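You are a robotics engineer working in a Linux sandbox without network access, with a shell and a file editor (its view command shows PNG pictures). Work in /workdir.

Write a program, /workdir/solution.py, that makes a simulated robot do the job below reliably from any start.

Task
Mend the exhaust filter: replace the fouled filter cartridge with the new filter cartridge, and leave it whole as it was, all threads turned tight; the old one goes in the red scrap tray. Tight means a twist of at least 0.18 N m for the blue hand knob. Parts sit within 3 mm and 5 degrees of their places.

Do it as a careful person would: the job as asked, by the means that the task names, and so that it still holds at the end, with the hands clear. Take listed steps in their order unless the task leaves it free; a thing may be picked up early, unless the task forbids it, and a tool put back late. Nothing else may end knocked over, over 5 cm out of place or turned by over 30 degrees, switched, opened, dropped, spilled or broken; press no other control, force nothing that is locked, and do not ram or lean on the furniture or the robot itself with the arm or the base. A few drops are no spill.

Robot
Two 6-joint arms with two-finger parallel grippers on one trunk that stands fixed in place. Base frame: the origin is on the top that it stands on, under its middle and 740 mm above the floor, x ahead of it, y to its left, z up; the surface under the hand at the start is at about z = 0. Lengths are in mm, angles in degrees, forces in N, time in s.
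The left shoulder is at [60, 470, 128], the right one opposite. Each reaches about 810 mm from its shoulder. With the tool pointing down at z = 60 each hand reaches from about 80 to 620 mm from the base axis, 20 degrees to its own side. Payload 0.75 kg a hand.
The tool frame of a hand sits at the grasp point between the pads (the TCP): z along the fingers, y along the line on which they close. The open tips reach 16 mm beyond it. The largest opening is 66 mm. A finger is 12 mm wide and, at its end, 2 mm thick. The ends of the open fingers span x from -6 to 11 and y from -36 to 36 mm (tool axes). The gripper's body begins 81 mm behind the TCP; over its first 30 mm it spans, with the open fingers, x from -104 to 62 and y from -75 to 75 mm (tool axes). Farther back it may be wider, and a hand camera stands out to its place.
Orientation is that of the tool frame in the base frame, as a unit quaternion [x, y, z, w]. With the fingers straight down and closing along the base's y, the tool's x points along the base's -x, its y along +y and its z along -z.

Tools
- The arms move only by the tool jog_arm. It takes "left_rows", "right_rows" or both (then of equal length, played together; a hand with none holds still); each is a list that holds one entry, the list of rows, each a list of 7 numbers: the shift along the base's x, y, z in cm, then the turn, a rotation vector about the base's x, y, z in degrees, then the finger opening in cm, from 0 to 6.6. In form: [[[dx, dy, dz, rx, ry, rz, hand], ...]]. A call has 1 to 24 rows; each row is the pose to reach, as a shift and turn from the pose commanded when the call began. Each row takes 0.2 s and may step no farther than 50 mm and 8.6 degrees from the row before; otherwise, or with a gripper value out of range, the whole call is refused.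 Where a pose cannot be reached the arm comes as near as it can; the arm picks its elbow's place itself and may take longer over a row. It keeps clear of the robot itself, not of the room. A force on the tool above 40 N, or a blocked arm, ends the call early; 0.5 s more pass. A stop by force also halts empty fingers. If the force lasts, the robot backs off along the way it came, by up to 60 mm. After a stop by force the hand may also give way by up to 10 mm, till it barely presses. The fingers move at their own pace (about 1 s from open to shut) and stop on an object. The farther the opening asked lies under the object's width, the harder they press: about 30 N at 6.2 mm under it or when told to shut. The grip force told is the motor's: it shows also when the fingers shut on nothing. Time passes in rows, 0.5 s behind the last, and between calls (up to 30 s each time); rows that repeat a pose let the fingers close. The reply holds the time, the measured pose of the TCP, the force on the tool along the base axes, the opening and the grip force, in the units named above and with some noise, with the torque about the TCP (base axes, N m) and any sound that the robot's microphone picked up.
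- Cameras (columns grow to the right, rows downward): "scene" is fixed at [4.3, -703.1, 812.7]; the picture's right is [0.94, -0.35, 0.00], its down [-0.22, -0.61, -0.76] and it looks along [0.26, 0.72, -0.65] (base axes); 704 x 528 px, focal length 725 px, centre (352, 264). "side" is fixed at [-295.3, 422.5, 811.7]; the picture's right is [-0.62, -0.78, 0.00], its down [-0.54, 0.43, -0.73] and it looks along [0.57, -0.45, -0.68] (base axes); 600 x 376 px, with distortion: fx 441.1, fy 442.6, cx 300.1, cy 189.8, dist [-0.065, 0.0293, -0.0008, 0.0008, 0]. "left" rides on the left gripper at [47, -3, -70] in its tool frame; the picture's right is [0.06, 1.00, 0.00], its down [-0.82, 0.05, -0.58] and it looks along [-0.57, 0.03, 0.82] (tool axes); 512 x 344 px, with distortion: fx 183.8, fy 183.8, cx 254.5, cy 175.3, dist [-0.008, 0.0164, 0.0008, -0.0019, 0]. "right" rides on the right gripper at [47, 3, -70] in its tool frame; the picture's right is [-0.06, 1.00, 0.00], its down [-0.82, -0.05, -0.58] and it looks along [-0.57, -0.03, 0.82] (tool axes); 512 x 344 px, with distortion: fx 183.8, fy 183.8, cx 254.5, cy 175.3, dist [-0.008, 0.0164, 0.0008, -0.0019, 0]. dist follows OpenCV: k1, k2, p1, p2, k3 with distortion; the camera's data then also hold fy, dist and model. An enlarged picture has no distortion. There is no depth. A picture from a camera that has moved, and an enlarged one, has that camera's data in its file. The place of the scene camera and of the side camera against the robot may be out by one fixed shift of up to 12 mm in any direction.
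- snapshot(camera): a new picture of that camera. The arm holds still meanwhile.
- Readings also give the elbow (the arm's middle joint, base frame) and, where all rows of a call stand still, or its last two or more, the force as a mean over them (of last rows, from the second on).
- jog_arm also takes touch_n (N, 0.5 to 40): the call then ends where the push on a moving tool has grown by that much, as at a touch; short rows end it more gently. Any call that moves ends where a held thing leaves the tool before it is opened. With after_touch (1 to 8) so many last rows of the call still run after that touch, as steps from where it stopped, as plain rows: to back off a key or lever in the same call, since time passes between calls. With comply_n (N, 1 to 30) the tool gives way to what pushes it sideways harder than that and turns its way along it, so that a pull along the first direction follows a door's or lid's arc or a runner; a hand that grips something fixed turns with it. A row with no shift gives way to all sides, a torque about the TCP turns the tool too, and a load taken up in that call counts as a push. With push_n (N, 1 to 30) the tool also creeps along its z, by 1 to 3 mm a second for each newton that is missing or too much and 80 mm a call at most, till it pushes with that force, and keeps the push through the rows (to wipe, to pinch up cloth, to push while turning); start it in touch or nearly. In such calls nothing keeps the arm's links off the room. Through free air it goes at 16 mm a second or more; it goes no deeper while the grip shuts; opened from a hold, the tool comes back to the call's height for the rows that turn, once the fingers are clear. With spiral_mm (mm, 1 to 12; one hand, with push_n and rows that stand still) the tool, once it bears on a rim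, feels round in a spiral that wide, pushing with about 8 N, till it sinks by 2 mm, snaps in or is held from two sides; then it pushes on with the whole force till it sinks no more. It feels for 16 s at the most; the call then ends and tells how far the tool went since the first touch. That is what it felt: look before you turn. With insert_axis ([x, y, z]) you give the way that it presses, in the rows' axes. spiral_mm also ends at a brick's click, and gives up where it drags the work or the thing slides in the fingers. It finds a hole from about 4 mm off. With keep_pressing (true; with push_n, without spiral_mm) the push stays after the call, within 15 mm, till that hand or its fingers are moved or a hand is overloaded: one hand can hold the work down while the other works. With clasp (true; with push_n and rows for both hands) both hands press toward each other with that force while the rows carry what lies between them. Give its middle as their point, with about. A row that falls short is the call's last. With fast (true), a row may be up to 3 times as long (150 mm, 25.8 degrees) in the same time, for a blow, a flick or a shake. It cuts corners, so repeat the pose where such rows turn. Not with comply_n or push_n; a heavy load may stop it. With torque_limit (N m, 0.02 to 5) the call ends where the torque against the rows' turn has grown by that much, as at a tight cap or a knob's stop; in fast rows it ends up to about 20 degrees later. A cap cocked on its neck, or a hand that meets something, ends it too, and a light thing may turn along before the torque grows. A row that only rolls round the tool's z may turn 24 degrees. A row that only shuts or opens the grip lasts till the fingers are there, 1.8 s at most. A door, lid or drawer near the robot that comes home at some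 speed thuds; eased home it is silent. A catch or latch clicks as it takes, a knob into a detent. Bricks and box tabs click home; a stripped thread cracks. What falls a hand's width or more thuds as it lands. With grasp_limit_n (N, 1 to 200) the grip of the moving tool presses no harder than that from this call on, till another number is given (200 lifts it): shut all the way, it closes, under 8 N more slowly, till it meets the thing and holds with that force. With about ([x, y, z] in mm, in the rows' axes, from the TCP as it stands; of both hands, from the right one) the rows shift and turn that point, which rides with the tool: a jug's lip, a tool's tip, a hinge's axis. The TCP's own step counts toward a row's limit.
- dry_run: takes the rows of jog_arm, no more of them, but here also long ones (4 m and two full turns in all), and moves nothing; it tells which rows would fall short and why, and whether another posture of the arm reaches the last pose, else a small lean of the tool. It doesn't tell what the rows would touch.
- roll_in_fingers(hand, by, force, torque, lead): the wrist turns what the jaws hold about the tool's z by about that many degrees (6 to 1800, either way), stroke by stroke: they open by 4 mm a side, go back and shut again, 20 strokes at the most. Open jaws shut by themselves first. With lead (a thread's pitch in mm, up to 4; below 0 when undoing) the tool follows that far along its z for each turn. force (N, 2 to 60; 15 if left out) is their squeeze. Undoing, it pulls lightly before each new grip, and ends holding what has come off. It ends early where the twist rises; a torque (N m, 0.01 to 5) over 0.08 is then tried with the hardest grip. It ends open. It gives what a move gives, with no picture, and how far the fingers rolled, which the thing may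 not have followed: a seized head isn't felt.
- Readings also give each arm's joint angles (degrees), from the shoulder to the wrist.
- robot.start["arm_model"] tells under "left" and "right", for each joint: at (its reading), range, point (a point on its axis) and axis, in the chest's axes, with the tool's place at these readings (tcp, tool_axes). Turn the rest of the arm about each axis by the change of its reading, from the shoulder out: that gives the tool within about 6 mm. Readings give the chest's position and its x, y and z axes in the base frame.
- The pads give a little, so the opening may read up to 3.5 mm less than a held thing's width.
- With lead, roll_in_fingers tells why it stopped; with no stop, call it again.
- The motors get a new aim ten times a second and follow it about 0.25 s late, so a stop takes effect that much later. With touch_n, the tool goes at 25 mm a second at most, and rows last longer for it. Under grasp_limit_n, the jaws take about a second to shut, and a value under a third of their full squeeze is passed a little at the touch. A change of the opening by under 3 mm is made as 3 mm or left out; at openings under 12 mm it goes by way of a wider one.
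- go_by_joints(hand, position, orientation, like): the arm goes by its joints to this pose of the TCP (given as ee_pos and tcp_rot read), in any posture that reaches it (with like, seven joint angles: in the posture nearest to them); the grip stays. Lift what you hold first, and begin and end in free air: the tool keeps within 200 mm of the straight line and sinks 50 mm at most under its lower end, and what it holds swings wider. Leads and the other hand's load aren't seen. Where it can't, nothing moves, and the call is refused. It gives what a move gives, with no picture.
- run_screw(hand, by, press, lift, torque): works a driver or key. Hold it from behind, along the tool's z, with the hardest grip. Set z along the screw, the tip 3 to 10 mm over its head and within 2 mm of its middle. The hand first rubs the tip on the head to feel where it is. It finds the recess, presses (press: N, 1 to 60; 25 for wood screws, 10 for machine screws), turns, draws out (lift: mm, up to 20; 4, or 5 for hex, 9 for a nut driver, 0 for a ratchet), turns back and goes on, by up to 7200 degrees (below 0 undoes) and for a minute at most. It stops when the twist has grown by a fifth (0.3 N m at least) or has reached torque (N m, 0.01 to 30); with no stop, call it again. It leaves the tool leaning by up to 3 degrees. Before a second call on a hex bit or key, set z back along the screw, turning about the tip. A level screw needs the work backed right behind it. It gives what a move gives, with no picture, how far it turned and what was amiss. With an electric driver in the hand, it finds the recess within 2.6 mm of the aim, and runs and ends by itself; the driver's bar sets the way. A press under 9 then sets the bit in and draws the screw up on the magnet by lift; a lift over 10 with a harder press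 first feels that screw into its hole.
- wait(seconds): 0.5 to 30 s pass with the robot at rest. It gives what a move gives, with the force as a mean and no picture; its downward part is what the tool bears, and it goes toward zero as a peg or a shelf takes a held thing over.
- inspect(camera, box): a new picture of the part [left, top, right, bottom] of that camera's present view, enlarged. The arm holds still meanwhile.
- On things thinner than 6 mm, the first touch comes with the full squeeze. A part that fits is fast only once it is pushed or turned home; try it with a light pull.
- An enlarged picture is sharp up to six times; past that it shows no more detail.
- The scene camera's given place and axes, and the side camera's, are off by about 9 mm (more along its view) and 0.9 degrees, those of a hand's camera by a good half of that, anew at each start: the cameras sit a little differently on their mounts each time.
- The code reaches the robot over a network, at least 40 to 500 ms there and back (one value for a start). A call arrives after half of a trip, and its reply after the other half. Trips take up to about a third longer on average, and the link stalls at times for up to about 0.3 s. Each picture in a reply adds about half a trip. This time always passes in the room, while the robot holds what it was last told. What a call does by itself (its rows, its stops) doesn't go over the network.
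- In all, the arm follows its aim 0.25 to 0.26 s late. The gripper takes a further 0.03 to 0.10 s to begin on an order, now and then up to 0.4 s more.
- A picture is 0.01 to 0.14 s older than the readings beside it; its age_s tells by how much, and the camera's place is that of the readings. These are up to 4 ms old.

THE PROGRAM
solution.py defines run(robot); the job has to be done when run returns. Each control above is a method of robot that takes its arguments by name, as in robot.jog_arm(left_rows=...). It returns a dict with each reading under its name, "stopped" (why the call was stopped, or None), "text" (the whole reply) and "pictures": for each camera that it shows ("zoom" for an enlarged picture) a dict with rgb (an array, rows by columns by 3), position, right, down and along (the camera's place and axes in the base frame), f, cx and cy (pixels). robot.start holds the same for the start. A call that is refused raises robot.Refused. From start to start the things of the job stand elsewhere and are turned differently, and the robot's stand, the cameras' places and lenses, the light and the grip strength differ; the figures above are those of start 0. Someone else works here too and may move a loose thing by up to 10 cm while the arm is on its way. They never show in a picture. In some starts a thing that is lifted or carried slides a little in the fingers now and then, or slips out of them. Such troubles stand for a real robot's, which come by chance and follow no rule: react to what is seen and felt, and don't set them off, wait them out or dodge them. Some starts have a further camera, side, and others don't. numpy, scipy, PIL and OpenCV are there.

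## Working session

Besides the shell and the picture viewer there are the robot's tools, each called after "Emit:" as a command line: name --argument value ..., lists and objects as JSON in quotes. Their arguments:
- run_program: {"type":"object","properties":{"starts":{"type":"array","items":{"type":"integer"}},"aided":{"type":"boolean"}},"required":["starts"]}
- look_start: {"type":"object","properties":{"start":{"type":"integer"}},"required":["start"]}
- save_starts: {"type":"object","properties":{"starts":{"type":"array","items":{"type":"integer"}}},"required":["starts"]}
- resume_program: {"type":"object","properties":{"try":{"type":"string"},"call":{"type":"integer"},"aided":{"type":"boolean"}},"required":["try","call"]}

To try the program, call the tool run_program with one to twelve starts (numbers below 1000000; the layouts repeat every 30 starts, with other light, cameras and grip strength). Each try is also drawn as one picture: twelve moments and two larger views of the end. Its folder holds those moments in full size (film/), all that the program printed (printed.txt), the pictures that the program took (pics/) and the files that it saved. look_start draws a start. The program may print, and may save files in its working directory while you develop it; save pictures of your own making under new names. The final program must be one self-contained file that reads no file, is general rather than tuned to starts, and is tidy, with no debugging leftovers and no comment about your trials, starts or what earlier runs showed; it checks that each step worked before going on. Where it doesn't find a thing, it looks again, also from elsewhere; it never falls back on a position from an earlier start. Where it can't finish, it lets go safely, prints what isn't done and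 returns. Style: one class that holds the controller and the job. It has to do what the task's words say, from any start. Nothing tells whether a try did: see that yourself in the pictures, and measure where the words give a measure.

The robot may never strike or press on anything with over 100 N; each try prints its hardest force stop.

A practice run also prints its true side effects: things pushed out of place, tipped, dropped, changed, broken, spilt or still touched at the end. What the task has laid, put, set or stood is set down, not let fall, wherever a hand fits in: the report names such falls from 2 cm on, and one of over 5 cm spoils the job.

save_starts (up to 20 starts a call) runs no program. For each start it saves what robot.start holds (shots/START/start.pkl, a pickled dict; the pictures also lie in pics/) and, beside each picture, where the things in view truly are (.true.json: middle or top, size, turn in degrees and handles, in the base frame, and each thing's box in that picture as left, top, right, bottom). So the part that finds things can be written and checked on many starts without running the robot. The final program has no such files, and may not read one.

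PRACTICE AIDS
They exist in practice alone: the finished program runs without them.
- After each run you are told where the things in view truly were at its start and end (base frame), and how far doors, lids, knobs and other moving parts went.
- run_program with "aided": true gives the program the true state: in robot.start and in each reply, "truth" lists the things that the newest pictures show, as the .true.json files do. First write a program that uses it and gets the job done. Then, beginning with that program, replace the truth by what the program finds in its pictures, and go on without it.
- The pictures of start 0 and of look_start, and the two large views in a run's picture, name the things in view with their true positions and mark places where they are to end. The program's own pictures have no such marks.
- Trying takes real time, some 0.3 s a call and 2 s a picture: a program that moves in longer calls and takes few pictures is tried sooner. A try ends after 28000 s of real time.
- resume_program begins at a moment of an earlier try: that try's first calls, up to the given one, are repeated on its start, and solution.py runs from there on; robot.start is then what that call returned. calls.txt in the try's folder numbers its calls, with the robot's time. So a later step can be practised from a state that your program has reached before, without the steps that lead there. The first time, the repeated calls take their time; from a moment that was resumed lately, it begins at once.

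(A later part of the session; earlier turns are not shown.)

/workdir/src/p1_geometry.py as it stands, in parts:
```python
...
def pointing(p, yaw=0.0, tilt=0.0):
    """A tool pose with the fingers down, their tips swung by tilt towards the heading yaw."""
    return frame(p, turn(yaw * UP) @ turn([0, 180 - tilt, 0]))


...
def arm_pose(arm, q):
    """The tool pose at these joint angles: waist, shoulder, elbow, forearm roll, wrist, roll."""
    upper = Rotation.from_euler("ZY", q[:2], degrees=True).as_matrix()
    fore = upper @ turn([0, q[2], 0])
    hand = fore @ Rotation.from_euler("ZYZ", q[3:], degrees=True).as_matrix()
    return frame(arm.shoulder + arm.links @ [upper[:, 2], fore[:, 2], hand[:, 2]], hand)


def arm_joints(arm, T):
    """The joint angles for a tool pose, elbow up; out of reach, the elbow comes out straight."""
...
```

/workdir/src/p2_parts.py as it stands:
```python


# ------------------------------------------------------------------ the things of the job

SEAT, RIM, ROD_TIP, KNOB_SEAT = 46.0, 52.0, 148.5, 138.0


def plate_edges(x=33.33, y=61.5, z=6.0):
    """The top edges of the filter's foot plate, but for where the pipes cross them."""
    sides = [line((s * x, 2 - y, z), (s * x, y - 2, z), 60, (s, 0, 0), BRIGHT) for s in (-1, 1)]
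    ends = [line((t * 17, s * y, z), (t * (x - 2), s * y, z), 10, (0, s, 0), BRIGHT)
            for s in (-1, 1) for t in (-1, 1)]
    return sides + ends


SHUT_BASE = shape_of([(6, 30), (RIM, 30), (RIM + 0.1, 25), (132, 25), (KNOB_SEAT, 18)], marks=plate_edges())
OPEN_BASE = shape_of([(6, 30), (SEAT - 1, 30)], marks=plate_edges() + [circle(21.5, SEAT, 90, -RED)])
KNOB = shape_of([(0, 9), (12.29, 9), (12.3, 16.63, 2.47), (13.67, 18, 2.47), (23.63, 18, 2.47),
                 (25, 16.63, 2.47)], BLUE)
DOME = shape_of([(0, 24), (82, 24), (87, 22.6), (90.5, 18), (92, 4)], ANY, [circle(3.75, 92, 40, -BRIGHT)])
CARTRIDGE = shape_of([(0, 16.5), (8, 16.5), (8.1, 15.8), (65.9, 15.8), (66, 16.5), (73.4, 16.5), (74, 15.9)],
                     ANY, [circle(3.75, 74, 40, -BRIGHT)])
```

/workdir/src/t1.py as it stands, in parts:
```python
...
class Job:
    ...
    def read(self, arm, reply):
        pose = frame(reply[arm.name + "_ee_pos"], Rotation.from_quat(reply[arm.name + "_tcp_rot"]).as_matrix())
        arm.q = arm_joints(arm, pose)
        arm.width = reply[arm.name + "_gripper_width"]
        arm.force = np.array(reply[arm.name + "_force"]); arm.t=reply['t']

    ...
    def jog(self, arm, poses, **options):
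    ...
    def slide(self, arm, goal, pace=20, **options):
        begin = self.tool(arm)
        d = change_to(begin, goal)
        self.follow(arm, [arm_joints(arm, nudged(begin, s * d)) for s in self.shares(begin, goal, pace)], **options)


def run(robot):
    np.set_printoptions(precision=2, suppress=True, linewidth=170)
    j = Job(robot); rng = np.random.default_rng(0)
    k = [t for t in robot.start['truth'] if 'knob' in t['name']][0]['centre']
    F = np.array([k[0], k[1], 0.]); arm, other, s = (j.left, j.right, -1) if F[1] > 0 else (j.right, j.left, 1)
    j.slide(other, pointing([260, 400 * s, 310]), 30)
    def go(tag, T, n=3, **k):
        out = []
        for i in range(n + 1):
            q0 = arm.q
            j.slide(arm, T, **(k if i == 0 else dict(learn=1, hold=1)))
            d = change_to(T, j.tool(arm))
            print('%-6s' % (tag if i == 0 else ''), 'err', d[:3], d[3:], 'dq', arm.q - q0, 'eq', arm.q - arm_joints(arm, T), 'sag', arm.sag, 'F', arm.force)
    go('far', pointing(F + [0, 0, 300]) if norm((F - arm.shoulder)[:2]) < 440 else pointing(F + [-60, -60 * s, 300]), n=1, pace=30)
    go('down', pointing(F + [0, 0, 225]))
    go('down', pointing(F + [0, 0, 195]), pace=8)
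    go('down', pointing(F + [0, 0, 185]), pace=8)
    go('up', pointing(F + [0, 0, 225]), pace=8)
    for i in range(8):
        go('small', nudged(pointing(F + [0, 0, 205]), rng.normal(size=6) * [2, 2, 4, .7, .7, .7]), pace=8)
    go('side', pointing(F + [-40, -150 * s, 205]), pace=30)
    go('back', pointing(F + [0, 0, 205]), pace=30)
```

Emit:
run_program --starts '[5,11,25,15]' --aided true

```text
start 5: the program ran to its end; ended at 86 s after 59 calls; force stops 0; side effects: none; picture: runs/013_start5/film.png
truly, at the start (base frame, mm): new filter cartridge middle [338.0, -181.0, 37.0], turned -145.0 degrees; steel filter dome middle [285.0, -120.0, 92.0], turned -90.0 degrees; blue hand knob middle [285.0, -120.0, 150.0], turned -90.0 degrees; scrap top [305.0, 165.0, 4.0], turned -90.0 degrees; red scrap tray middle [305.0, 165.0, 18.0], turned -90.0 degrees; filter leaflet middle [550.0, -90.0, 133.0], turned -84.0 degrees
truly, at the end (base frame, mm): new filter cartridge middle [338.0, -181.0, 37.0], turned -145.0 degrees; steel filter dome middle [285.0, -120.0, 92.0], turned -90.0 degrees; blue hand knob middle [285.0, -120.0, 150.0], turned -90.0 degrees; scrap top [305.0, 165.0, 4.0], turned -90.0 degrees; filter leaflet middle [550.0, -90.0, 133.0], turned -84.0 degrees; red scrap tray middle [305.0, 165.0, 18.0], turned -90.0 degrees
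11] F [3.7 8.5 2.6]
       err [ 0.31 -0.34 -0.14] [-0.02 -0.04 -0.14] dq [-0.14 -0.06  0.07 -0.35 -0.09  0.09] eq [-0.05 -0.05  0.09 -0.02 -0.08 -0.19] sag [-0.12  0.04 -0.7   0.03  0.17  0.08] F [2.5 5.2 2. ]
small  err [-0.59 -0.36  0.34] [-0.13 -0.22  0.12] dq [-1.27  0.47 -0.36  2.18 -0.37 -0.72] eq [ 0.1  -0.29  0.33 -0.12 -0.27  0.21] sag [-0.12  0.04 -0.7   0.03  0.17  0.08] F [-3.7 -5.5 -2.3]
       err [0.11 0.54 0.04] [-0.24 -0.1   0.12] dq [-0.09  0.21 -0.23  0.16 -0.01 -0.09] eq [ 0.01 -0.08  0.1   0.04 -0.28  0.12] sag [-0.22  0.41 -1.13  0.11  0.45 -0.25] F [-4.2 -5.3 -2. ]
       err [ 0.21  0.74 -0.76] [ 0.34  0.24 -0.34] dq [ 0.01  0.52 -0.58 -0.02  0.73 -0.44] eq [ 0.02  0.44 -0.47  0.02  0.45 -0.31] sag [-0.25 -0.04 -0.66  0.09  0.    0.06] F [-4.1 -6.1 -2.7]
       err [ 0.71  0.14 -0.56] [-0.24 -0.22  0.34] dq [-0.07 -0.57  0.75 -0.07 -0.92  0.61] eq [-0.04 -0.12  0.28 -0.05 -0.48  0.3 ] sag [-0.2   0.09 -0.93  0.14  0.48 -0.23] F [4.9 7.9 2.7]
side   err [-1.   0.   6.4] [-0.69 -0.46 -0.34] dq [ -9.27 -28.69  31.95  -0.79  -4.11 -11.33] eq [ 0.06 -0.77 -0.53  0.13  0.48 -0.3 ] sag [-0.2   0.09 -0.93  0.14  0.48 -0.23] F [3.6 4.3 1.1]
       err [-0.4 -2.8  2.6] [0.   0.11 0.23] dq [-0.46  0.33  0.42 -0.05  0.14  0.12] eq [-0.4  -0.43 -0.11  0.08  0.62 -0.18] sag [ 0.14  0.52 -0.3  -0.08 -0.26 -0.05] F [-0.8  0.4  2.5]
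       err [-0.2  0.  -1.1] [ 0.46  0.   -0.34] dq [ 0.66  0.65  0.12 -0.4  -0.51  0.12] eq [ 0.26  0.22  0.01 -0.31  0.11 -0.06] sag [-0.12  0.3  -0.32  0.24 -0.36  0.  ] F [ 1.1 -0.1  1.7]
       err [-0.7  0.   1.5] [-0.34 -0.34 -0.11] dq [-0.14 -0.65  0.1   0.29 -0.27  0.07] eq [ 0.12 -0.44  0.11 -0.02 -0.16  0.01] sag [-0.24  0.74 -0.43  0.26 -0.2  -0.01] F [2.1 2.3 0.5]
back   err [ 0.3 -0.5 -7.1] [0.34 0.34 0.11] dq [  9.79  28.   -30.63   0.12   3.59  10.01] eq [-0.12  0.32  0.91  0.1  -0.76 -0.01] sag [-0.24  0.74 -0.43  0.26 -0.2  -0.01] F [-4.1 -6.1 -2.4]
       err [0.6 0.2 0.2] [0.23 0.34 0.11] dq [-0.01  0.04 -1.45  0.06  1.31 -0.01] eq [-0.13  0.36 -0.54  0.16  0.56 -0.02] sag [ 0.02  0.37 -0.79  0.09 -0.    0.03] F [-0.8 -1.8 -3.7]
       err [ 0.3  1.5 -2.6] [ 0.11 -0.23 -0.  ] dq [ 0.33 -0.08  0.65 -0.42 -0.97  0.23] eq [ 0.2   0.28  0.11 -0.25 -0.41  0.21] sag [-0.18  0.1  -0.9   0.35  0.41 -0.18] F [4.  6.8 2.8]
       err [-1.4  0.6 -0.5] [-0.11  0.23  0.  ] dq [-0.11 -0.31  0.03  0.51  0.33 -0.13] eq [ 0.08 -0.03  0.14  0.25 -0.08  0.08] sag [-0.27  0.12 -1.03  0.09  0.49 -0.26] F [ 1.3  2.6 -3.1]

start 11: the program ran to its end; ended at 84 s after 59 calls; force stops 0; side effects: none; picture: runs/013_start11/film.png
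truly, at the start (base frame, mm): new filter cartridge middle [224.0, -174.0, 37.0], turned 0.0 degrees; steel filter dome middle [285.0, -20.0, 92.0], turned -90.0 degrees; blue hand knob middle [285.0, -20.0, 150.0], turned -90.0 degrees; scrap top [305.0, 265.0, 4.0], turned -90.0 degrees; red scrap tray middle [305.0, 265.0, 18.0], turned -90.0 degrees; filter leaflet middle [530.0, -1.0, 133.0], turned -91.0 degrees
truly, at the end (base frame, mm): new filter cartridge middle [224.0, -174.0, 37.0], turned 0.0 degrees; steel filter dome middle [285.0, -20.0, 92.0], turned -90.0 degrees; blue hand knob middle [285.0, -20.0, 150.0], turned -90.0 degrees; scrap top [305.0, 265.0, 4.0], turned -90.0 degrees; filter leaflet middle [530.0, -1.0, 133.0], turned -91.0 degrees; red scrap tray middle [305.0, 265.0, 18.0], turned -90.0 degrees
[ 0.  -0.1 -1.2]
       err [ 0.01  0.46 -1.84] [ 0.21  0.08 -0.15] dq [ 0.    0.14  0.07 -0.05 -0.11 -0.  ] eq [ 0.03  0.27 -0.1  -0.02  0.06 -0.12] sag [-0.07 -0.17 -0.88  0.02  0.28 -0.  ] F [4.9 9.  3.7]
small  err [-0.29 -0.06  2.64] [-0.36 -0.56  0.11] dq [-1.08 -0.17 -0.18  1.97 -0.75 -0.12] eq [ 0.16 -0.52  0.38 -0.35 -0.43  0.21] sag [-0.07 -0.17 -0.88  0.02  0.28 -0.  ] F [-3.4 -6.5 -2.4]
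       err [ 0.51  1.14 -1.06] [-0.35  0.24  0.11] dq [-0.3   0.62 -0.34  0.73  0.08 -0.17] eq [-0.14  0.1   0.04  0.38 -0.35  0.05] sag [-0.09  0.26 -1.3  -0.    0.69 -0.26] F [-5.1 -9.6 -4.2]
       err [ 1.01  0.34 -0.56] [-0.12  0.13 -0.23] dq [-0.01  0.05 -0.19 -0.21  0.3  -0.39] eq [-0.15  0.15 -0.15  0.17 -0.05 -0.34] sag [ 0.06  0.11 -1.16 -0.17  0.74  0.08] F [ 0.3  1.2 -2.2]
       err [ 0.31 -0.56 -1.66] [0.33 0.01 0.23] dq [ 0.14 -0.03  0.26 -0.31  0.12  0.54] eq [-0.01  0.12  0.12 -0.14  0.07  0.2 ] sag [ 0.06 -0.01 -1.27 -0.03  0.68 -0.11] F [ 5.4 10.5  2.9]
side   err [-0.8  0.1  8.1] [-0.46 -0.34 -0.11] dq [ -4.35 -34.5   48.51  -0.94 -15.14  -6.24] eq [ 0.15 -0.54 -0.91 -0.05  0.88  0.04] sag [ 0.06 -0.01 -1.27 -0.03  0.68 -0.11] F [2.8 6.4 2.7]
       err [-0.3 -0.1  1. ] [-0.46 -0.34 -0.11] dq [-0.09  0.11  1.23  0.   -1.34 -0.09] eq [ 0.06 -0.43  0.32 -0.05 -0.46 -0.05] sag [-0.15  0.42 -0.68  0.02  0.25 -0.1 ] F [-1.2  0.   0.6]
       err [-0.  -0.5  0.8] [ 0.11  0.11 -0.11] dq [-0.13  0.44 -0.49  0.09  0.77 -0.13] eq [-0.06  0.01 -0.17  0.04  0.31 -0.18] sag [-0.08  0.41 -0.51 -0.02 -0.06  0.08] F [-2.9 -4.3 -3.2]
       err [ 0.1 -0.4  0.8] [0.11 0.11 0.23] dq [-0.01  0.03 -0.03  0.    0.    0.34] eq [-0.07  0.04 -0.2   0.04  0.32  0.16] sag [-0.02  0.38 -0.32 -0.05 -0.38 -0.08] F [0.8 0.1 2. ]
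back   err [ 0.9 -0.3 -5.1] [0.11 0.   0.23] dq [  5.08  32.55 -46.    -0.09  13.4    5.08] eq [-0.09 -0.11  1.17 -0.05 -0.96  0.13] sag [-0.02  0.38 -0.32 -0.05 -0.38 -0.08] F [-4.1 -9.2 -3.7]
       err [ 0.6  0.4 -0.1] [ 0.  0. -0.] dq [ 0.05  0.29 -1.47  0.05  1.07 -0.18] eq [-0.04  0.19 -0.3   0.    0.11 -0.04] sag [ 0.11  0.3  -1.19 -0.05  0.47 -0.04] F [-4.3 -9.4 -5. ]
       err [-0.1  0.4 -3.7] [ 0.23  0.11 -0.11] dq [ 0.07 -0.01  0.72 -0.   -0.45 -0.04] eq [ 0.03  0.17  0.42 -0.   -0.34 -0.08] sag [ 0.08  0.12 -1.61 -0.05  0.81  0.05] F [4.1 8.8 3.2]
       err [-0.7  0.1  2.1] [ 0.    0.   -0.11] dq [ 0.05 -0.13 -0.91  0.    0.78  0.05] eq [ 0.08  0.05 -0.49  0.    0.44 -0.04] sag [ 0.    0.07 -1.12 -0.05  0.37  0.08] F [ 1.1  1.3 -1.7]

start 25: the program ran to its end; ended at 75 s after 59 calls; force stops 0; side effects: none; picture: runs/013_start25/film.png
truly, at the start (base frame, mm): new filter cartridge middle [313.0, 52.0, 37.0], turned -19.0 degrees; steel filter dome middle [235.0, 30.0, 92.0], turned -90.0 degrees; blue hand knob middle [235.0, 30.0, 150.0], turned -90.0 degrees; scrap top [255.0, 315.0, 4.0], turned -90.0 degrees; red scrap tray middle [255.0, 315.0, 18.0], turned -90.0 degrees
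truly, at the end (base frame, mm): new filter cartridge middle [313.0, 52.0, 37.0], turned -19.0 degrees; steel filter dome middle [235.0, 30.0, 92.0], turned -90.0 degrees; blue hand knob middle [235.0, 30.0, 150.0], turned -90.0 degrees; scrap top [255.0, 315.0, 4.0], turned -90.0 degrees; filter leaflet middle [517.0, -99.0, 133.0], turned -95.0 degrees; red scrap tray middle [255.0, 315.0, 18.0], turned -90.0 degrees
6  1. ]
       err [-0.29  0.36  0.66] [-0.01 -0.03  0.09] dq [-0.01  0.04 -0.26 -0.02  0.48 -0.  ] eq [-0.03 -0.09  0.02  0.04  0.07  0.06] sag [ 0.18 -0.52 -0.83 -0.48  0.36  0.13] F [-0.4  0.9 -0.8]
small  err [-0.99 -0.06  2.14] [0.33 0.01 0.01] dq [ 1.05  1.31 -1.96 -1.47  2.24  1.15] eq [-0.05 -0.29  0.05 -0.14 -0.06 -0.07] sag [ 0.18 -0.52 -0.83 -0.48  0.36  0.13] F [-3.5  8.8 -2.7]
       err [-0.59 -0.06 -0.16] [-0.24  0.13  0.12] dq [-0.01  0.47 -0.31  0.12  0.41  0.12] eq [-0.06  0.19 -0.26 -0.02  0.35  0.05] sag [ 0.29 -0.42 -0.62 -0.45  0.08  0.14] F [-3.2  7.8 -3.2]
       err [ 0.31  0.24 -2.46] [-0.24  0.13  0.12] dq [ 0.11 -0.04  0.5   0.   -0.46  0.12] eq [ 0.05  0.15  0.23 -0.02 -0.11  0.17] sag [ 0.24 -0.57 -0.85 -0.43  0.2  -0.03] F [ 3.9 -9.4  2.7]
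       err [ 0.31  0.04 -0.56] [-0.12  0.01 -0.23] dq [-0.03 -0.04 -0.3   0.06  0.19 -0.38] eq [ 0.02  0.11 -0.06  0.04  0.07 -0.2 ] sag [ 0.22 -0.68 -0.79 -0.47  0.12  0.17] F [ 0.2 -2.3 -2.4]
side   err [-0.7 -0.3  7.6] [ 0.92 -0.34  0.11] dq [  2.44 -32.12  41.44   0.74 -11.02   1.49] eq [-0.09 -0.76 -0.65 -0.08  0.43  0.03] sag [ 0.22 -0.68 -0.79 -0.47  0.12  0.17] F [ 2.2 -4.4  1.2]
       err [0.6 0.8 1.1] [ 0.46 -0.23  0.11] dq [ 0.24  0.32  0.91  0.09 -0.76  0.23] eq [ 0.15 -0.44  0.26  0.01 -0.33  0.26] sag [ 0.16 -0.24 -0.4  -0.41  0.03 -0.09] F [-0.5  0.3  1.5]
       err [0.1 0.2 0.5] [ 0.11 -0.11 -0.34] dq [-0.15  0.31 -0.21  0.04  0.27 -0.62] eq [-0.   -0.13  0.05  0.06 -0.07 -0.35] sag [ 0.16 -0.11 -0.45 -0.47  0.09  0.26] F [-2.2  3.5 -3.1]
       err [-0.1 -0.1  0.3] [0. 0. 0.] dq [-0.02  0.14 -0.11 -0.06  0.12  0.33] eq [-0.02  0.   -0.06  0.    0.06 -0.02] sag [ 0.19 -0.11 -0.39 -0.47  0.04  0.28] F [-1.9  4.5 -2.3]
back   err [ 1.5  0.8 -2.5] [-0.11  0.11  0.  ] dq [ -3.03  30.86 -40.67  -0.06   9.96  -3.03] eq [ 0.23  0.03  0.43 -0.06 -0.31  0.23] sag [ 0.19 -0.11 -0.39 -0.47  0.04  0.28] F [-3.4  7.3 -3. ]
       err [-1.5 -0.8  1. ] [-0.11  0.11  0.  ] dq [-0.41  0.16 -0.93 -0.    0.77 -0.41] eq [-0.18  0.19 -0.5  -0.06  0.45 -0.18] sag [ 0.13 -0.31 -0.32 -0.4  -0.11  0.24] F [-2.3  6.1 -2.5]
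       err [-1.1 -0.5  1.3] [-0.23 -0.    0.  ] dq [-0.    0.03 -0.1   0.15  0.14  0.01] eq [-0.18  0.22 -0.6   0.08  0.59 -0.17] sag [ 0.31 -0.53  0.29 -0.48 -0.7   0.41] F [ 1.4 -5.2  2. ]
       err [-0.1  0.  -3.6] [-0.46  0.   -0.  ] dq [ 0.1   0.06  0.85  0.09 -0.69  0.1 ] eq [-0.08  0.28  0.25  0.17 -0.1  -0.07] sag [ 0.4  -0.81  0.04 -0.65 -0.6   0.48] F [ 3.6 -7.7  2.3]

start 15: the program ran to its end; ended at 86 s after 59 calls; force stops 0; side effects: none; picture: runs/013_start15/film.png
truly, at the start (base frame, mm): new filter cartridge middle [72.0, -187.0, 37.0], turned -30.0 degrees; steel filter dome middle [185.0, -120.0, 92.0], turned -90.0 degrees; blue hand knob middle [185.0, -120.0, 150.0], turned -90.0 degrees; scrap top [205.0, 165.0, 4.0], turned -90.0 degrees; filter leaflet middle [436.0, -218.0, 133.0], turned -73.0 degrees
truly, at the end (base frame, mm): new filter cartridge middle [72.0, -187.0, 37.0], turned -30.0 degrees; steel filter dome middle [185.0, -120.0, 92.0], turned -90.0 degrees; blue hand knob middle [185.0, -120.0, 150.0], turned -90.0 degrees; scrap top [205.0, 165.0, 4.0], turned -90.0 degrees; filter leaflet middle [436.0, -218.0, 133.0], turned -73.0 degrees; red scrap tray middle [205.0, 165.0, 18.0], turned -90.0 degrees
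 F [0.7 2.5 2.3]
       err [ 0.41 -0.34  0.56] [-0.02 -0.38 -0.25] dq [-0.01 -0.25  0.08 -0.37 -0.2  -0.34] eq [ 0.11 -0.13  0.06 -0.36 -0.06 -0.12] sag [-0.37 -0.35 -0.33  0.75 -0.16 -0.4 ] F [1.  3.9 0.2]
small  err [-0.69  0.04 -0.96] [ 0.34  0.01 -0.22] dq [-1.62  0.54  0.    2.46 -0.67 -1.41] eq [ 0.16  0.18 -0.05 -0.1   0.18 -0.06] sag [-0.37 -0.35 -0.33  0.75 -0.16 -0.4 ] F [-0.5 -1.5  1. ]
       err [ 0.21  0.54 -0.26] [-0.12  0.24  0.  ] dq [-0.3  -0.1  -0.01  0.37 -0.24 -0.09] eq [-0.14  0.09 -0.06  0.27 -0.06 -0.16] sag [-0.38 -0.44 -0.22  0.59 -0.27 -0.24] F [2.5 5.6 0.9]
       err [ 0.91 -0.16 -0.26] [-0.01  0.13  0.  ] dq [-0.06 -0.03  0.04 -0.15  0.06 -0.05] eq [-0.2   0.06 -0.02  0.12  0.   -0.21] sag [-0.18 -0.49 -0.2   0.47 -0.28 -0.03] F [ 1.5  2.2 -0.6]
       err [ 0.31 -0.16 -0.06] [-0.01  0.01  0.12] dq [ 0.14 -0.07  0.05 -0.11 -0.02  0.26] eq [-0.06 -0.01  0.03  0.01 -0.02  0.06] sag [-0.12 -0.48 -0.23  0.45 -0.26 -0.09] F [ 1.6  3.2 -0.8]
side   err [-2.3  1.3  4.7] [-1.03 -0.46  0.  ] dq [ -1.72 -30.54  29.27  -1.08   0.01  -3.14] eq [ 0.72 -0.76 -0.34 -0.03 -0.02  0.72] sag [-0.12 -0.48 -0.23  0.45 -0.26 -0.09] F [0.2 3.8 2.1]
       err [ 1.  -1.2  1.3] [-0.11  0.    0.  ] dq [-1.13  0.53  0.26  0.08  0.23 -1.14] eq [-0.41 -0.23 -0.08  0.05  0.21 -0.41] sag [-0.43 -0.25  0.2   0.41 -0.44 -0.4 ] F [0.2 0.9 2. ]
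       err [ 0.7 -0.2 -1.1] [0.   0.   0.11] dq [ 0.22  0.26  0.27 -0.05 -0.43  0.34] eq [-0.19  0.03  0.19 -0.   -0.22 -0.08] sag [-0.24 -0.29  0.01  0.41 -0.22 -0.32] F [0.3 0.7 2.6]
       err [-1.  -0.1 -0.2] [0.11 0.   0.11] dq [ 0.46 -0.05 -0.13 -0.04  0.29  0.47] eq [ 0.27 -0.02  0.05 -0.04  0.07  0.39] sag [-0.51 -0.27 -0.04  0.45 -0.29 -0.71] F [ 0.2 -1.8 -4.1]
back   err [ 1.9 -1.4 -2. ] [-0.   -0.11  0.23] dq [  2.79  29.16 -28.3   -0.06  -1.     2.91] eq [-0.29 -0.13  0.54 -0.11 -0.45 -0.05] sag [-0.51 -0.27 -0.04  0.45 -0.29 -0.71] F [-1.9 -5.4 -4.2]
       err [ 0.1  0.8 -0. ] [ 0.46 -0.   -0.23] dq [ 0.4   0.56 -1.08 -0.05  0.99 -0.06] eq [ 0.11  0.44 -0.54 -0.15  0.54 -0.11] sag [-0.33 -0.58 -0.04  0.63 -0.38 -0.55] F [-1.1 -6.2 -3.1]
       err [-0.7  0.6  1.1] [-0.34  0.11 -0.23] dq [-0.1  -0.57  0.5   0.38 -0.65 -0.12] eq [ 0.01 -0.14 -0.04  0.22 -0.11 -0.23] sag [-0.34 -0.44 -0.01  0.41 -0.27 -0.32] F [2.6 6.8 1.7]
       err [ 0.2 -0.8 -0.6] [0.34 0.   0.  ] dq [-0.02  0.23  0.04 -0.34  0.34  0.23] eq [-0.01  0.09  0.   -0.12  0.23 -0.  ] sag [-0.33 -0.53 -0.01  0.52 -0.5  -0.32] F [-1.3 -0.9  0.7]
```

```bash
cd /workdir/src; python3 - <<'E'
s=open('t1.py').read()
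s=s[:s.index('def run(robot)')]+'''def run(robot):
    import pickle
    np.set_printoptions(precision=2, suppress=True, linewidth=170)
    j = Job(robot); rng = np.random.default_rng(0)
    k = [t for t in robot.start['truth'] if 'knob' in t['name']][0]['centre']
    F = np.array([k[0], k[1], 0.]); arm, other, s = (j.left, j.right, -1) if F[1] > 0 else (j.right, j.left, 1)
    j.slide(other, pointing([260, 400 * s, 310]), 30)
    j.slide(arm, pointing(F + [-20, -20 * s, 300]), 30)
    j.slide(arm, pointing(F + [-20, -20 * s, 215]), 20)
    q0 = arm_joints(arm, arm.command); log=[]
    def step(d, tag, rows=1):
        r=j.jog(arm, [arm_pose(arm, q0 + d)] * rows); log.append((tag, q0 + d, arm.q, r)); print(tag, d, arm.q - q0, arm.force, r[arm.name+'_wrist_torque'])
    for a in [*np.arange(0, 1.6, .2), *np.arange(1.6, -1.6, -.2), *np.arange(-1.6, 0.1, .2)]:
        step(a * np.array([.5, 1, -1, .5, .7, .5]), 'stair')
    for a in (1.5, -1.5, 1.2, -1.2, .9, -.9, .6, -.6):
        for i in range(3): step(a * np.array([.5, 1, -1, .5, .7, .5]), 'jump')
    for a in [*np.arange(0, 1.6, .2), *np.arange(1.6, -1.6, -.2)]:
        step(a * np.array([0, 1, 0, 0, 0, 0]), 'sh')
    for a in [*np.arange(0, 1.6, .2), *np.arange(1.6, -1.6, -.2)]:
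        step(a * np.array([0, 0, 1, 0, 0, 0]), 'el')
    pickle.dump(log, open('log.pkl', 'wb'))
'''
open('t2.py','w').write(s)
E
cat p1_geometry.py p2_parts.py t2.py > ../solution.py
```

```text
(no output)
```

Emit:
run_program --starts '[5,25]' --aided true

```text
start 5: the program ran to its end; ended at 118 s after 108 calls; force stops 0; side effects: none; picture: runs/014_start5/film.png
truly, at the start (base frame, mm): new filter cartridge middle [338.0, -181.0, 37.0], turned -145.0 degrees; steel filter dome middle [285.0, -120.0, 92.0], turned -90.0 degrees; blue hand knob middle [285.0, -120.0, 150.0], turned -90.0 degrees; scrap top [305.0, 165.0, 4.0], turned -90.0 degrees; red scrap tray middle [305.0, 165.0, 18.0], turned -90.0 degrees; filter leaflet middle [550.0, -90.0, 133.0], turned -84.0 degrees
truly, at the end (base frame, mm): new filter cartridge middle [338.0, -181.0, 37.0], turned -145.0 degrees; steel filter dome middle [285.0, -120.0, 92.0], turned -90.0 degrees; blue hand knob middle [285.0, -120.0, 150.0], turned -90.0 degrees; scrap top [305.0, 165.0, 4.0], turned -90.0 degrees; filter leaflet middle [550.0, -90.0, 133.0], turned -84.0 degrees; red scrap tray middle [305.0, 165.0, 18.0], turned -90.0 degrees
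.01]
el [0. 0. 0. 0. 0. 0.] [ 0.18 -0.87  0.43 -0.28 -0.08  0.27] [-1.3 -1.5 -0.4] [0.13, -0.02, 0.01]
el [0.  0.  0.2 0.  0.  0. ] [ 0.12 -0.85  0.46 -0.18 -0.07  0.21] [1.9 0.5 3. ] [-0.09, 0.09, -0.03]
el [0.  0.  0.4 0.  0.  0. ] [ 0.12 -0.75  0.94 -0.2  -0.4   0.21] [1.9 2.  3.1] [-0.09, 0.11, 0.02]
el [0.  0.  0.6 0.  0.  0. ] [ 0.11 -0.74  1.17 -0.23 -0.38  0.2 ] [1.  1.8 1. ] [-0.03, 0.07, 0.0]
el [0.  0.  0.8 0.  0.  0. ] [ 0.07 -0.75  1.26 -0.15 -0.15  0.16] [-0.4 -1.9  0.2] [0.12, -0.1, -0.02]
el [0. 0. 1. 0. 0. 0.] [ 0.1  -0.75  1.28 -0.21 -0.07  0.19] [-0.1 -0.4  1.7] [0.04, -0.06, 0.02]
el [0.  0.  1.2 0.  0.  0. ] [ 0.09 -0.77  1.36 -0.21 -0.13  0.18] [1.  0.7 1. ] [-0.08, 0.03, 0.01]
el [0.  0.  1.4 0.  0.  0. ] [ 0.1  -0.74  1.52 -0.18 -0.16  0.19] [ 0.1 -0.3  2. ] [0.11, -0.11, 0.02]
el [0.  0.  1.6 0.  0.  0. ] [ 0.12 -0.69  1.61 -0.2  -0.04  0.21] [1.2 0.9 3.2] [0.02, -0.05, 0.0]
el [0.  0.  1.4 0.  0.  0. ] [ 0.15 -0.67  1.62 -0.26  0.02  0.24] [-0.6 -1.9  0.8] [0.12, -0.1, -0.01]
el [0.  0.  1.2 0.  0.  0. ] [ 0.12 -0.7   1.76 -0.22  0.07  0.21] [-1.9 -3.6 -1.1] [0.12, -0.09, 0.01]
el [0. 0. 1. 0. 0. 0.] [ 0.12 -0.73  1.79 -0.32  0.01  0.21] [-2.  -5.1 -2.4] [-0.01, -0.04, -0.01]
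el [0.  0.  0.8 0.  0.  0. ] [ 0.14 -0.65  1.68 -0.22  0.11  0.23] [-2.4 -5.  -1.4] [-0.04, -0.04, 0.01]
el [0.  0.  0.6 0.  0.  0. ] [ 0.13 -0.57  1.56 -0.1  -0.05  0.21] [-1.9 -2.8 -1.5] [-0.17, 0.04, 0.0]
el [0.  0.  0.4 0.  0.  0. ] [ 0.13 -0.54  1.38 -0.04  0.    0.21] [-1.5 -4.  -3.2] [0.04, -0.08, 0.01]
el [0.  0.  0.2 0.  0.  0. ] [ 0.13 -0.58  1.28 -0.08 -0.02  0.21] [-3.1 -3.4 -2.1] [-0.14, 0.02, -0.02]
el [0. 0. 0. 0. 0. 0.] [ 0.09 -0.59  0.81 -0.03 -0.05  0.18] [-2.6 -3.9 -3.5] [0.11, -0.13, 0.01]
el [-0.  -0.  -0.2 -0.  -0.  -0. ] [ 0.14 -0.6   0.81 -0.33 -0.22  0.23] [-1.6 -1.5 -1.3] [-0.07, 0.14, 0.02]
el [-0.  -0.  -0.4 -0.  -0.  -0. ] [ 0.16 -0.53  0.47 -0.36 -0.11  0.25] [-1.6 -5.4 -2.6] [0.11, -0.01, 0.0]
el [-0.  -0.  -0.6 -0.  -0.  -0. ] [ 0.11 -0.61  0.36 -0.28 -0.27  0.2 ] [-0.8 -1.  -1.2] [-0.15, 0.07, 0.02]
el [-0.  -0.  -0.8 -0.  -0.  -0. ] [ 0.11 -0.56  0.27 -0.28 -0.22  0.2 ] [-1.7 -3.2 -2.7] [0.0, -0.06, -0.04]
el [-0. -0. -1. -0. -0. -0.] [ 0.11 -0.57 -0.11 -0.26 -0.1   0.2 ] [-2.6 -4.5 -3.6] [0.08, -0.13, 0.03]
el [-0.  -0.  -1.2 -0.  -0.  -0. ] [ 0.16 -0.47 -0.42 -0.35  0.06  0.25] [-1.5 -1.9 -0.2] [-0.14, 0.0, -0.01]
el [-0.  -0.  -1.4 -0.  -0.  -0. ] [ 0.13 -0.49 -0.45 -0.29  0.01  0.22] [-2.1 -5.4 -2.8] [-0.02, -0.04, 0.01]

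start 25: the program ran to its end; ended at 100 s after 108 calls; force stops 0; side effects: none; picture: runs/014_start25/film.png
truly, at the start (base frame, mm): new filter cartridge middle [313.0, 52.0, 37.0], turned -19.0 degrees; steel filter dome middle [235.0, 30.0, 92.0], turned -90.0 degrees; blue hand knob middle [235.0, 30.0, 150.0], turned -90.0 degrees; scrap top [255.0, 315.0, 4.0], turned -90.0 degrees; red scrap tray middle [255.0, 315.0, 18.0], turned -90.0 degrees
truly, at the end (base frame, mm): new filter cartridge middle [313.0, 52.0, 37.0], turned -19.0 degrees; steel filter dome middle [235.0, 30.0, 92.0], turned -90.0 degrees; blue hand knob middle [235.0, 30.0, 150.0], turned -90.0 degrees; scrap top [255.0, 315.0, 4.0], turned -90.0 degrees; red scrap tray middle [255.0, 315.0, 18.0], turned -90.0 degrees; filter leaflet middle [517.0, -99.0, 133.0], turned -95.0 degrees
0. 0. 0. 0. 0.] [-0.29 -0.04  0.43  0.41 -0.05 -0.28] [ 0.9 -2.9  2.7] [0.16, 0.1, -0.02]
el [0.  0.  0.2 0.  0.  0. ] [-0.29 -0.01  0.67  0.41 -0.32 -0.28] [ 0.2 -2.9  3.3] [0.16, 0.09, -0.01]
el [0.  0.  0.4 0.  0.  0. ] [-0.26  0.1   0.55  0.42  0.05 -0.25] [-0.7  4.3 -1.6] [-0.16, 0.0, 0.01]
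el [0.  0.  0.6 0.  0.  0. ] [-0.26  0.1   0.55  0.42  0.05 -0.25] [ 0.3 -1.8  1.8] [0.0, 0.08, -0.02]
el [0.  0.  0.8 0.  0.  0. ] [-0.22 -0.01  0.9   0.35 -0.04 -0.22] [ 1.5 -3.   2.9] [0.1, 0.09, 0.0]
el [0. 0. 1. 0. 0. 0.] [-0.25 -0.03  1.    0.35 -0.13 -0.24] [ 0.2 -1.   2.1] [-0.09, -0.01, 0.01]
el [0.  0.  1.2 0.  0.  0. ] [-0.24  0.02  1.    0.43  0.05 -0.24] [0.4 0.6 0.8] [-0.05, 0.06, 0.02]
el [0.  0.  1.4 0.  0.  0. ] [-0.26  0.07  1.5   0.37  0.01 -0.26] [ 0.5 -0.4  0.1] [0.09, -0.02, 0.03]
el [0.  0.  1.6 0.  0.  0. ] [-0.23  0.04  1.62  0.41  0.02 -0.22] [-1.1  2.5  0.2] [-0.21, -0.01, 0.01]
el [0.  0.  1.4 0.  0.  0. ] [-0.21  0.12  1.52  0.39  0.29 -0.2 ] [ 0.1  1.5 -0.2] [0.02, 0.04, -0.01]
el [0.  0.  1.2 0.  0.  0. ] [-0.25  0.09  1.59  0.49  0.22 -0.24] [-1.2  4.8 -0.5] [0.07, 0.06, 0.0]
el [0. 0. 1. 0. 0. 0.] [-0.25  0.12  1.5   0.49  0.27 -0.24] [-2.5  5.3 -3.3] [-0.09, 0.03, -0.03]
el [0.  0.  0.8 0.  0.  0. ] [-0.28  0.21  1.12  0.48  0.21 -0.26] [ 0.6 -0.8  1.6] [0.19, 0.01, 0.01]
el [0.  0.  0.6 0.  0.  0. ] [-0.26  0.15  1.21  0.44  0.07 -0.25] [-0.7  2.7 -1.7] [-0.03, -0.04, 0.01]
el [0.  0.  0.4 0.  0.  0. ] [-0.25  0.06  0.85  0.43  0.15 -0.24] [-1.8  6.7 -2.6] [-0.16, -0.08, -0.01]
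el [0.  0.  0.2 0.  0.  0. ] [-0.27  0.11  0.53  0.5   0.28 -0.26] [-2.6  5.6 -3. ] [-0.13, -0.07, 0.01]
el [0. 0. 0. 0. 0. 0.] [-0.28  0.21  0.31  0.49  0.04 -0.27] [ 0.8 -3.1  2. ] [0.17, 0.04, -0.01]
el [-0.  -0.  -0.2 -0.  -0.  -0. ] [-0.27  0.24  0.27  0.49  0.05 -0.26] [ 0.4  1.4 -0.8] [-0.01, -0.01, -0.04]
el [-0.  -0.  -0.4 -0.  -0.  -0. ] [-0.26  0.15  0.3   0.45 -0.   -0.25] [-2.4  5.1 -3.4] [-0.17, -0.12, 0.01]
el [-0.  -0.  -0.6 -0.  -0.  -0. ] [-0.27  0.15  0.02  0.48  0.03 -0.26] [-0.5  1.3  0.5] [0.21, 0.04, 0.0]
el [-0.  -0.  -0.8 -0.  -0.  -0. ] [-0.24  0.11 -0.02  0.4  -0.11 -0.23] [-1.7  4.  -4.2] [-0.07, -0.06, -0.03]
el [-0. -0. -1. -0. -0. -0.] [-0.28  0.18 -0.55  0.47  0.2  -0.27] [-2.   6.6 -3.8] [-0.21, -0.13, 0.01]
el [-0.  -0.  -1.2 -0.  -0.  -0. ] [-0.28  0.18 -0.75  0.49 -0.22 -0.27] [-0.5  0.6 -0.4] [0.02, -0.04, 0.01]
el [-0.  -0.  -1.4 -0.  -0.  -0. ] [-0.23  0.18 -0.94  0.42  0.12 -0.22] [-2.1  5.8 -3.1] [-0.2, -0.07, 0.02]
```

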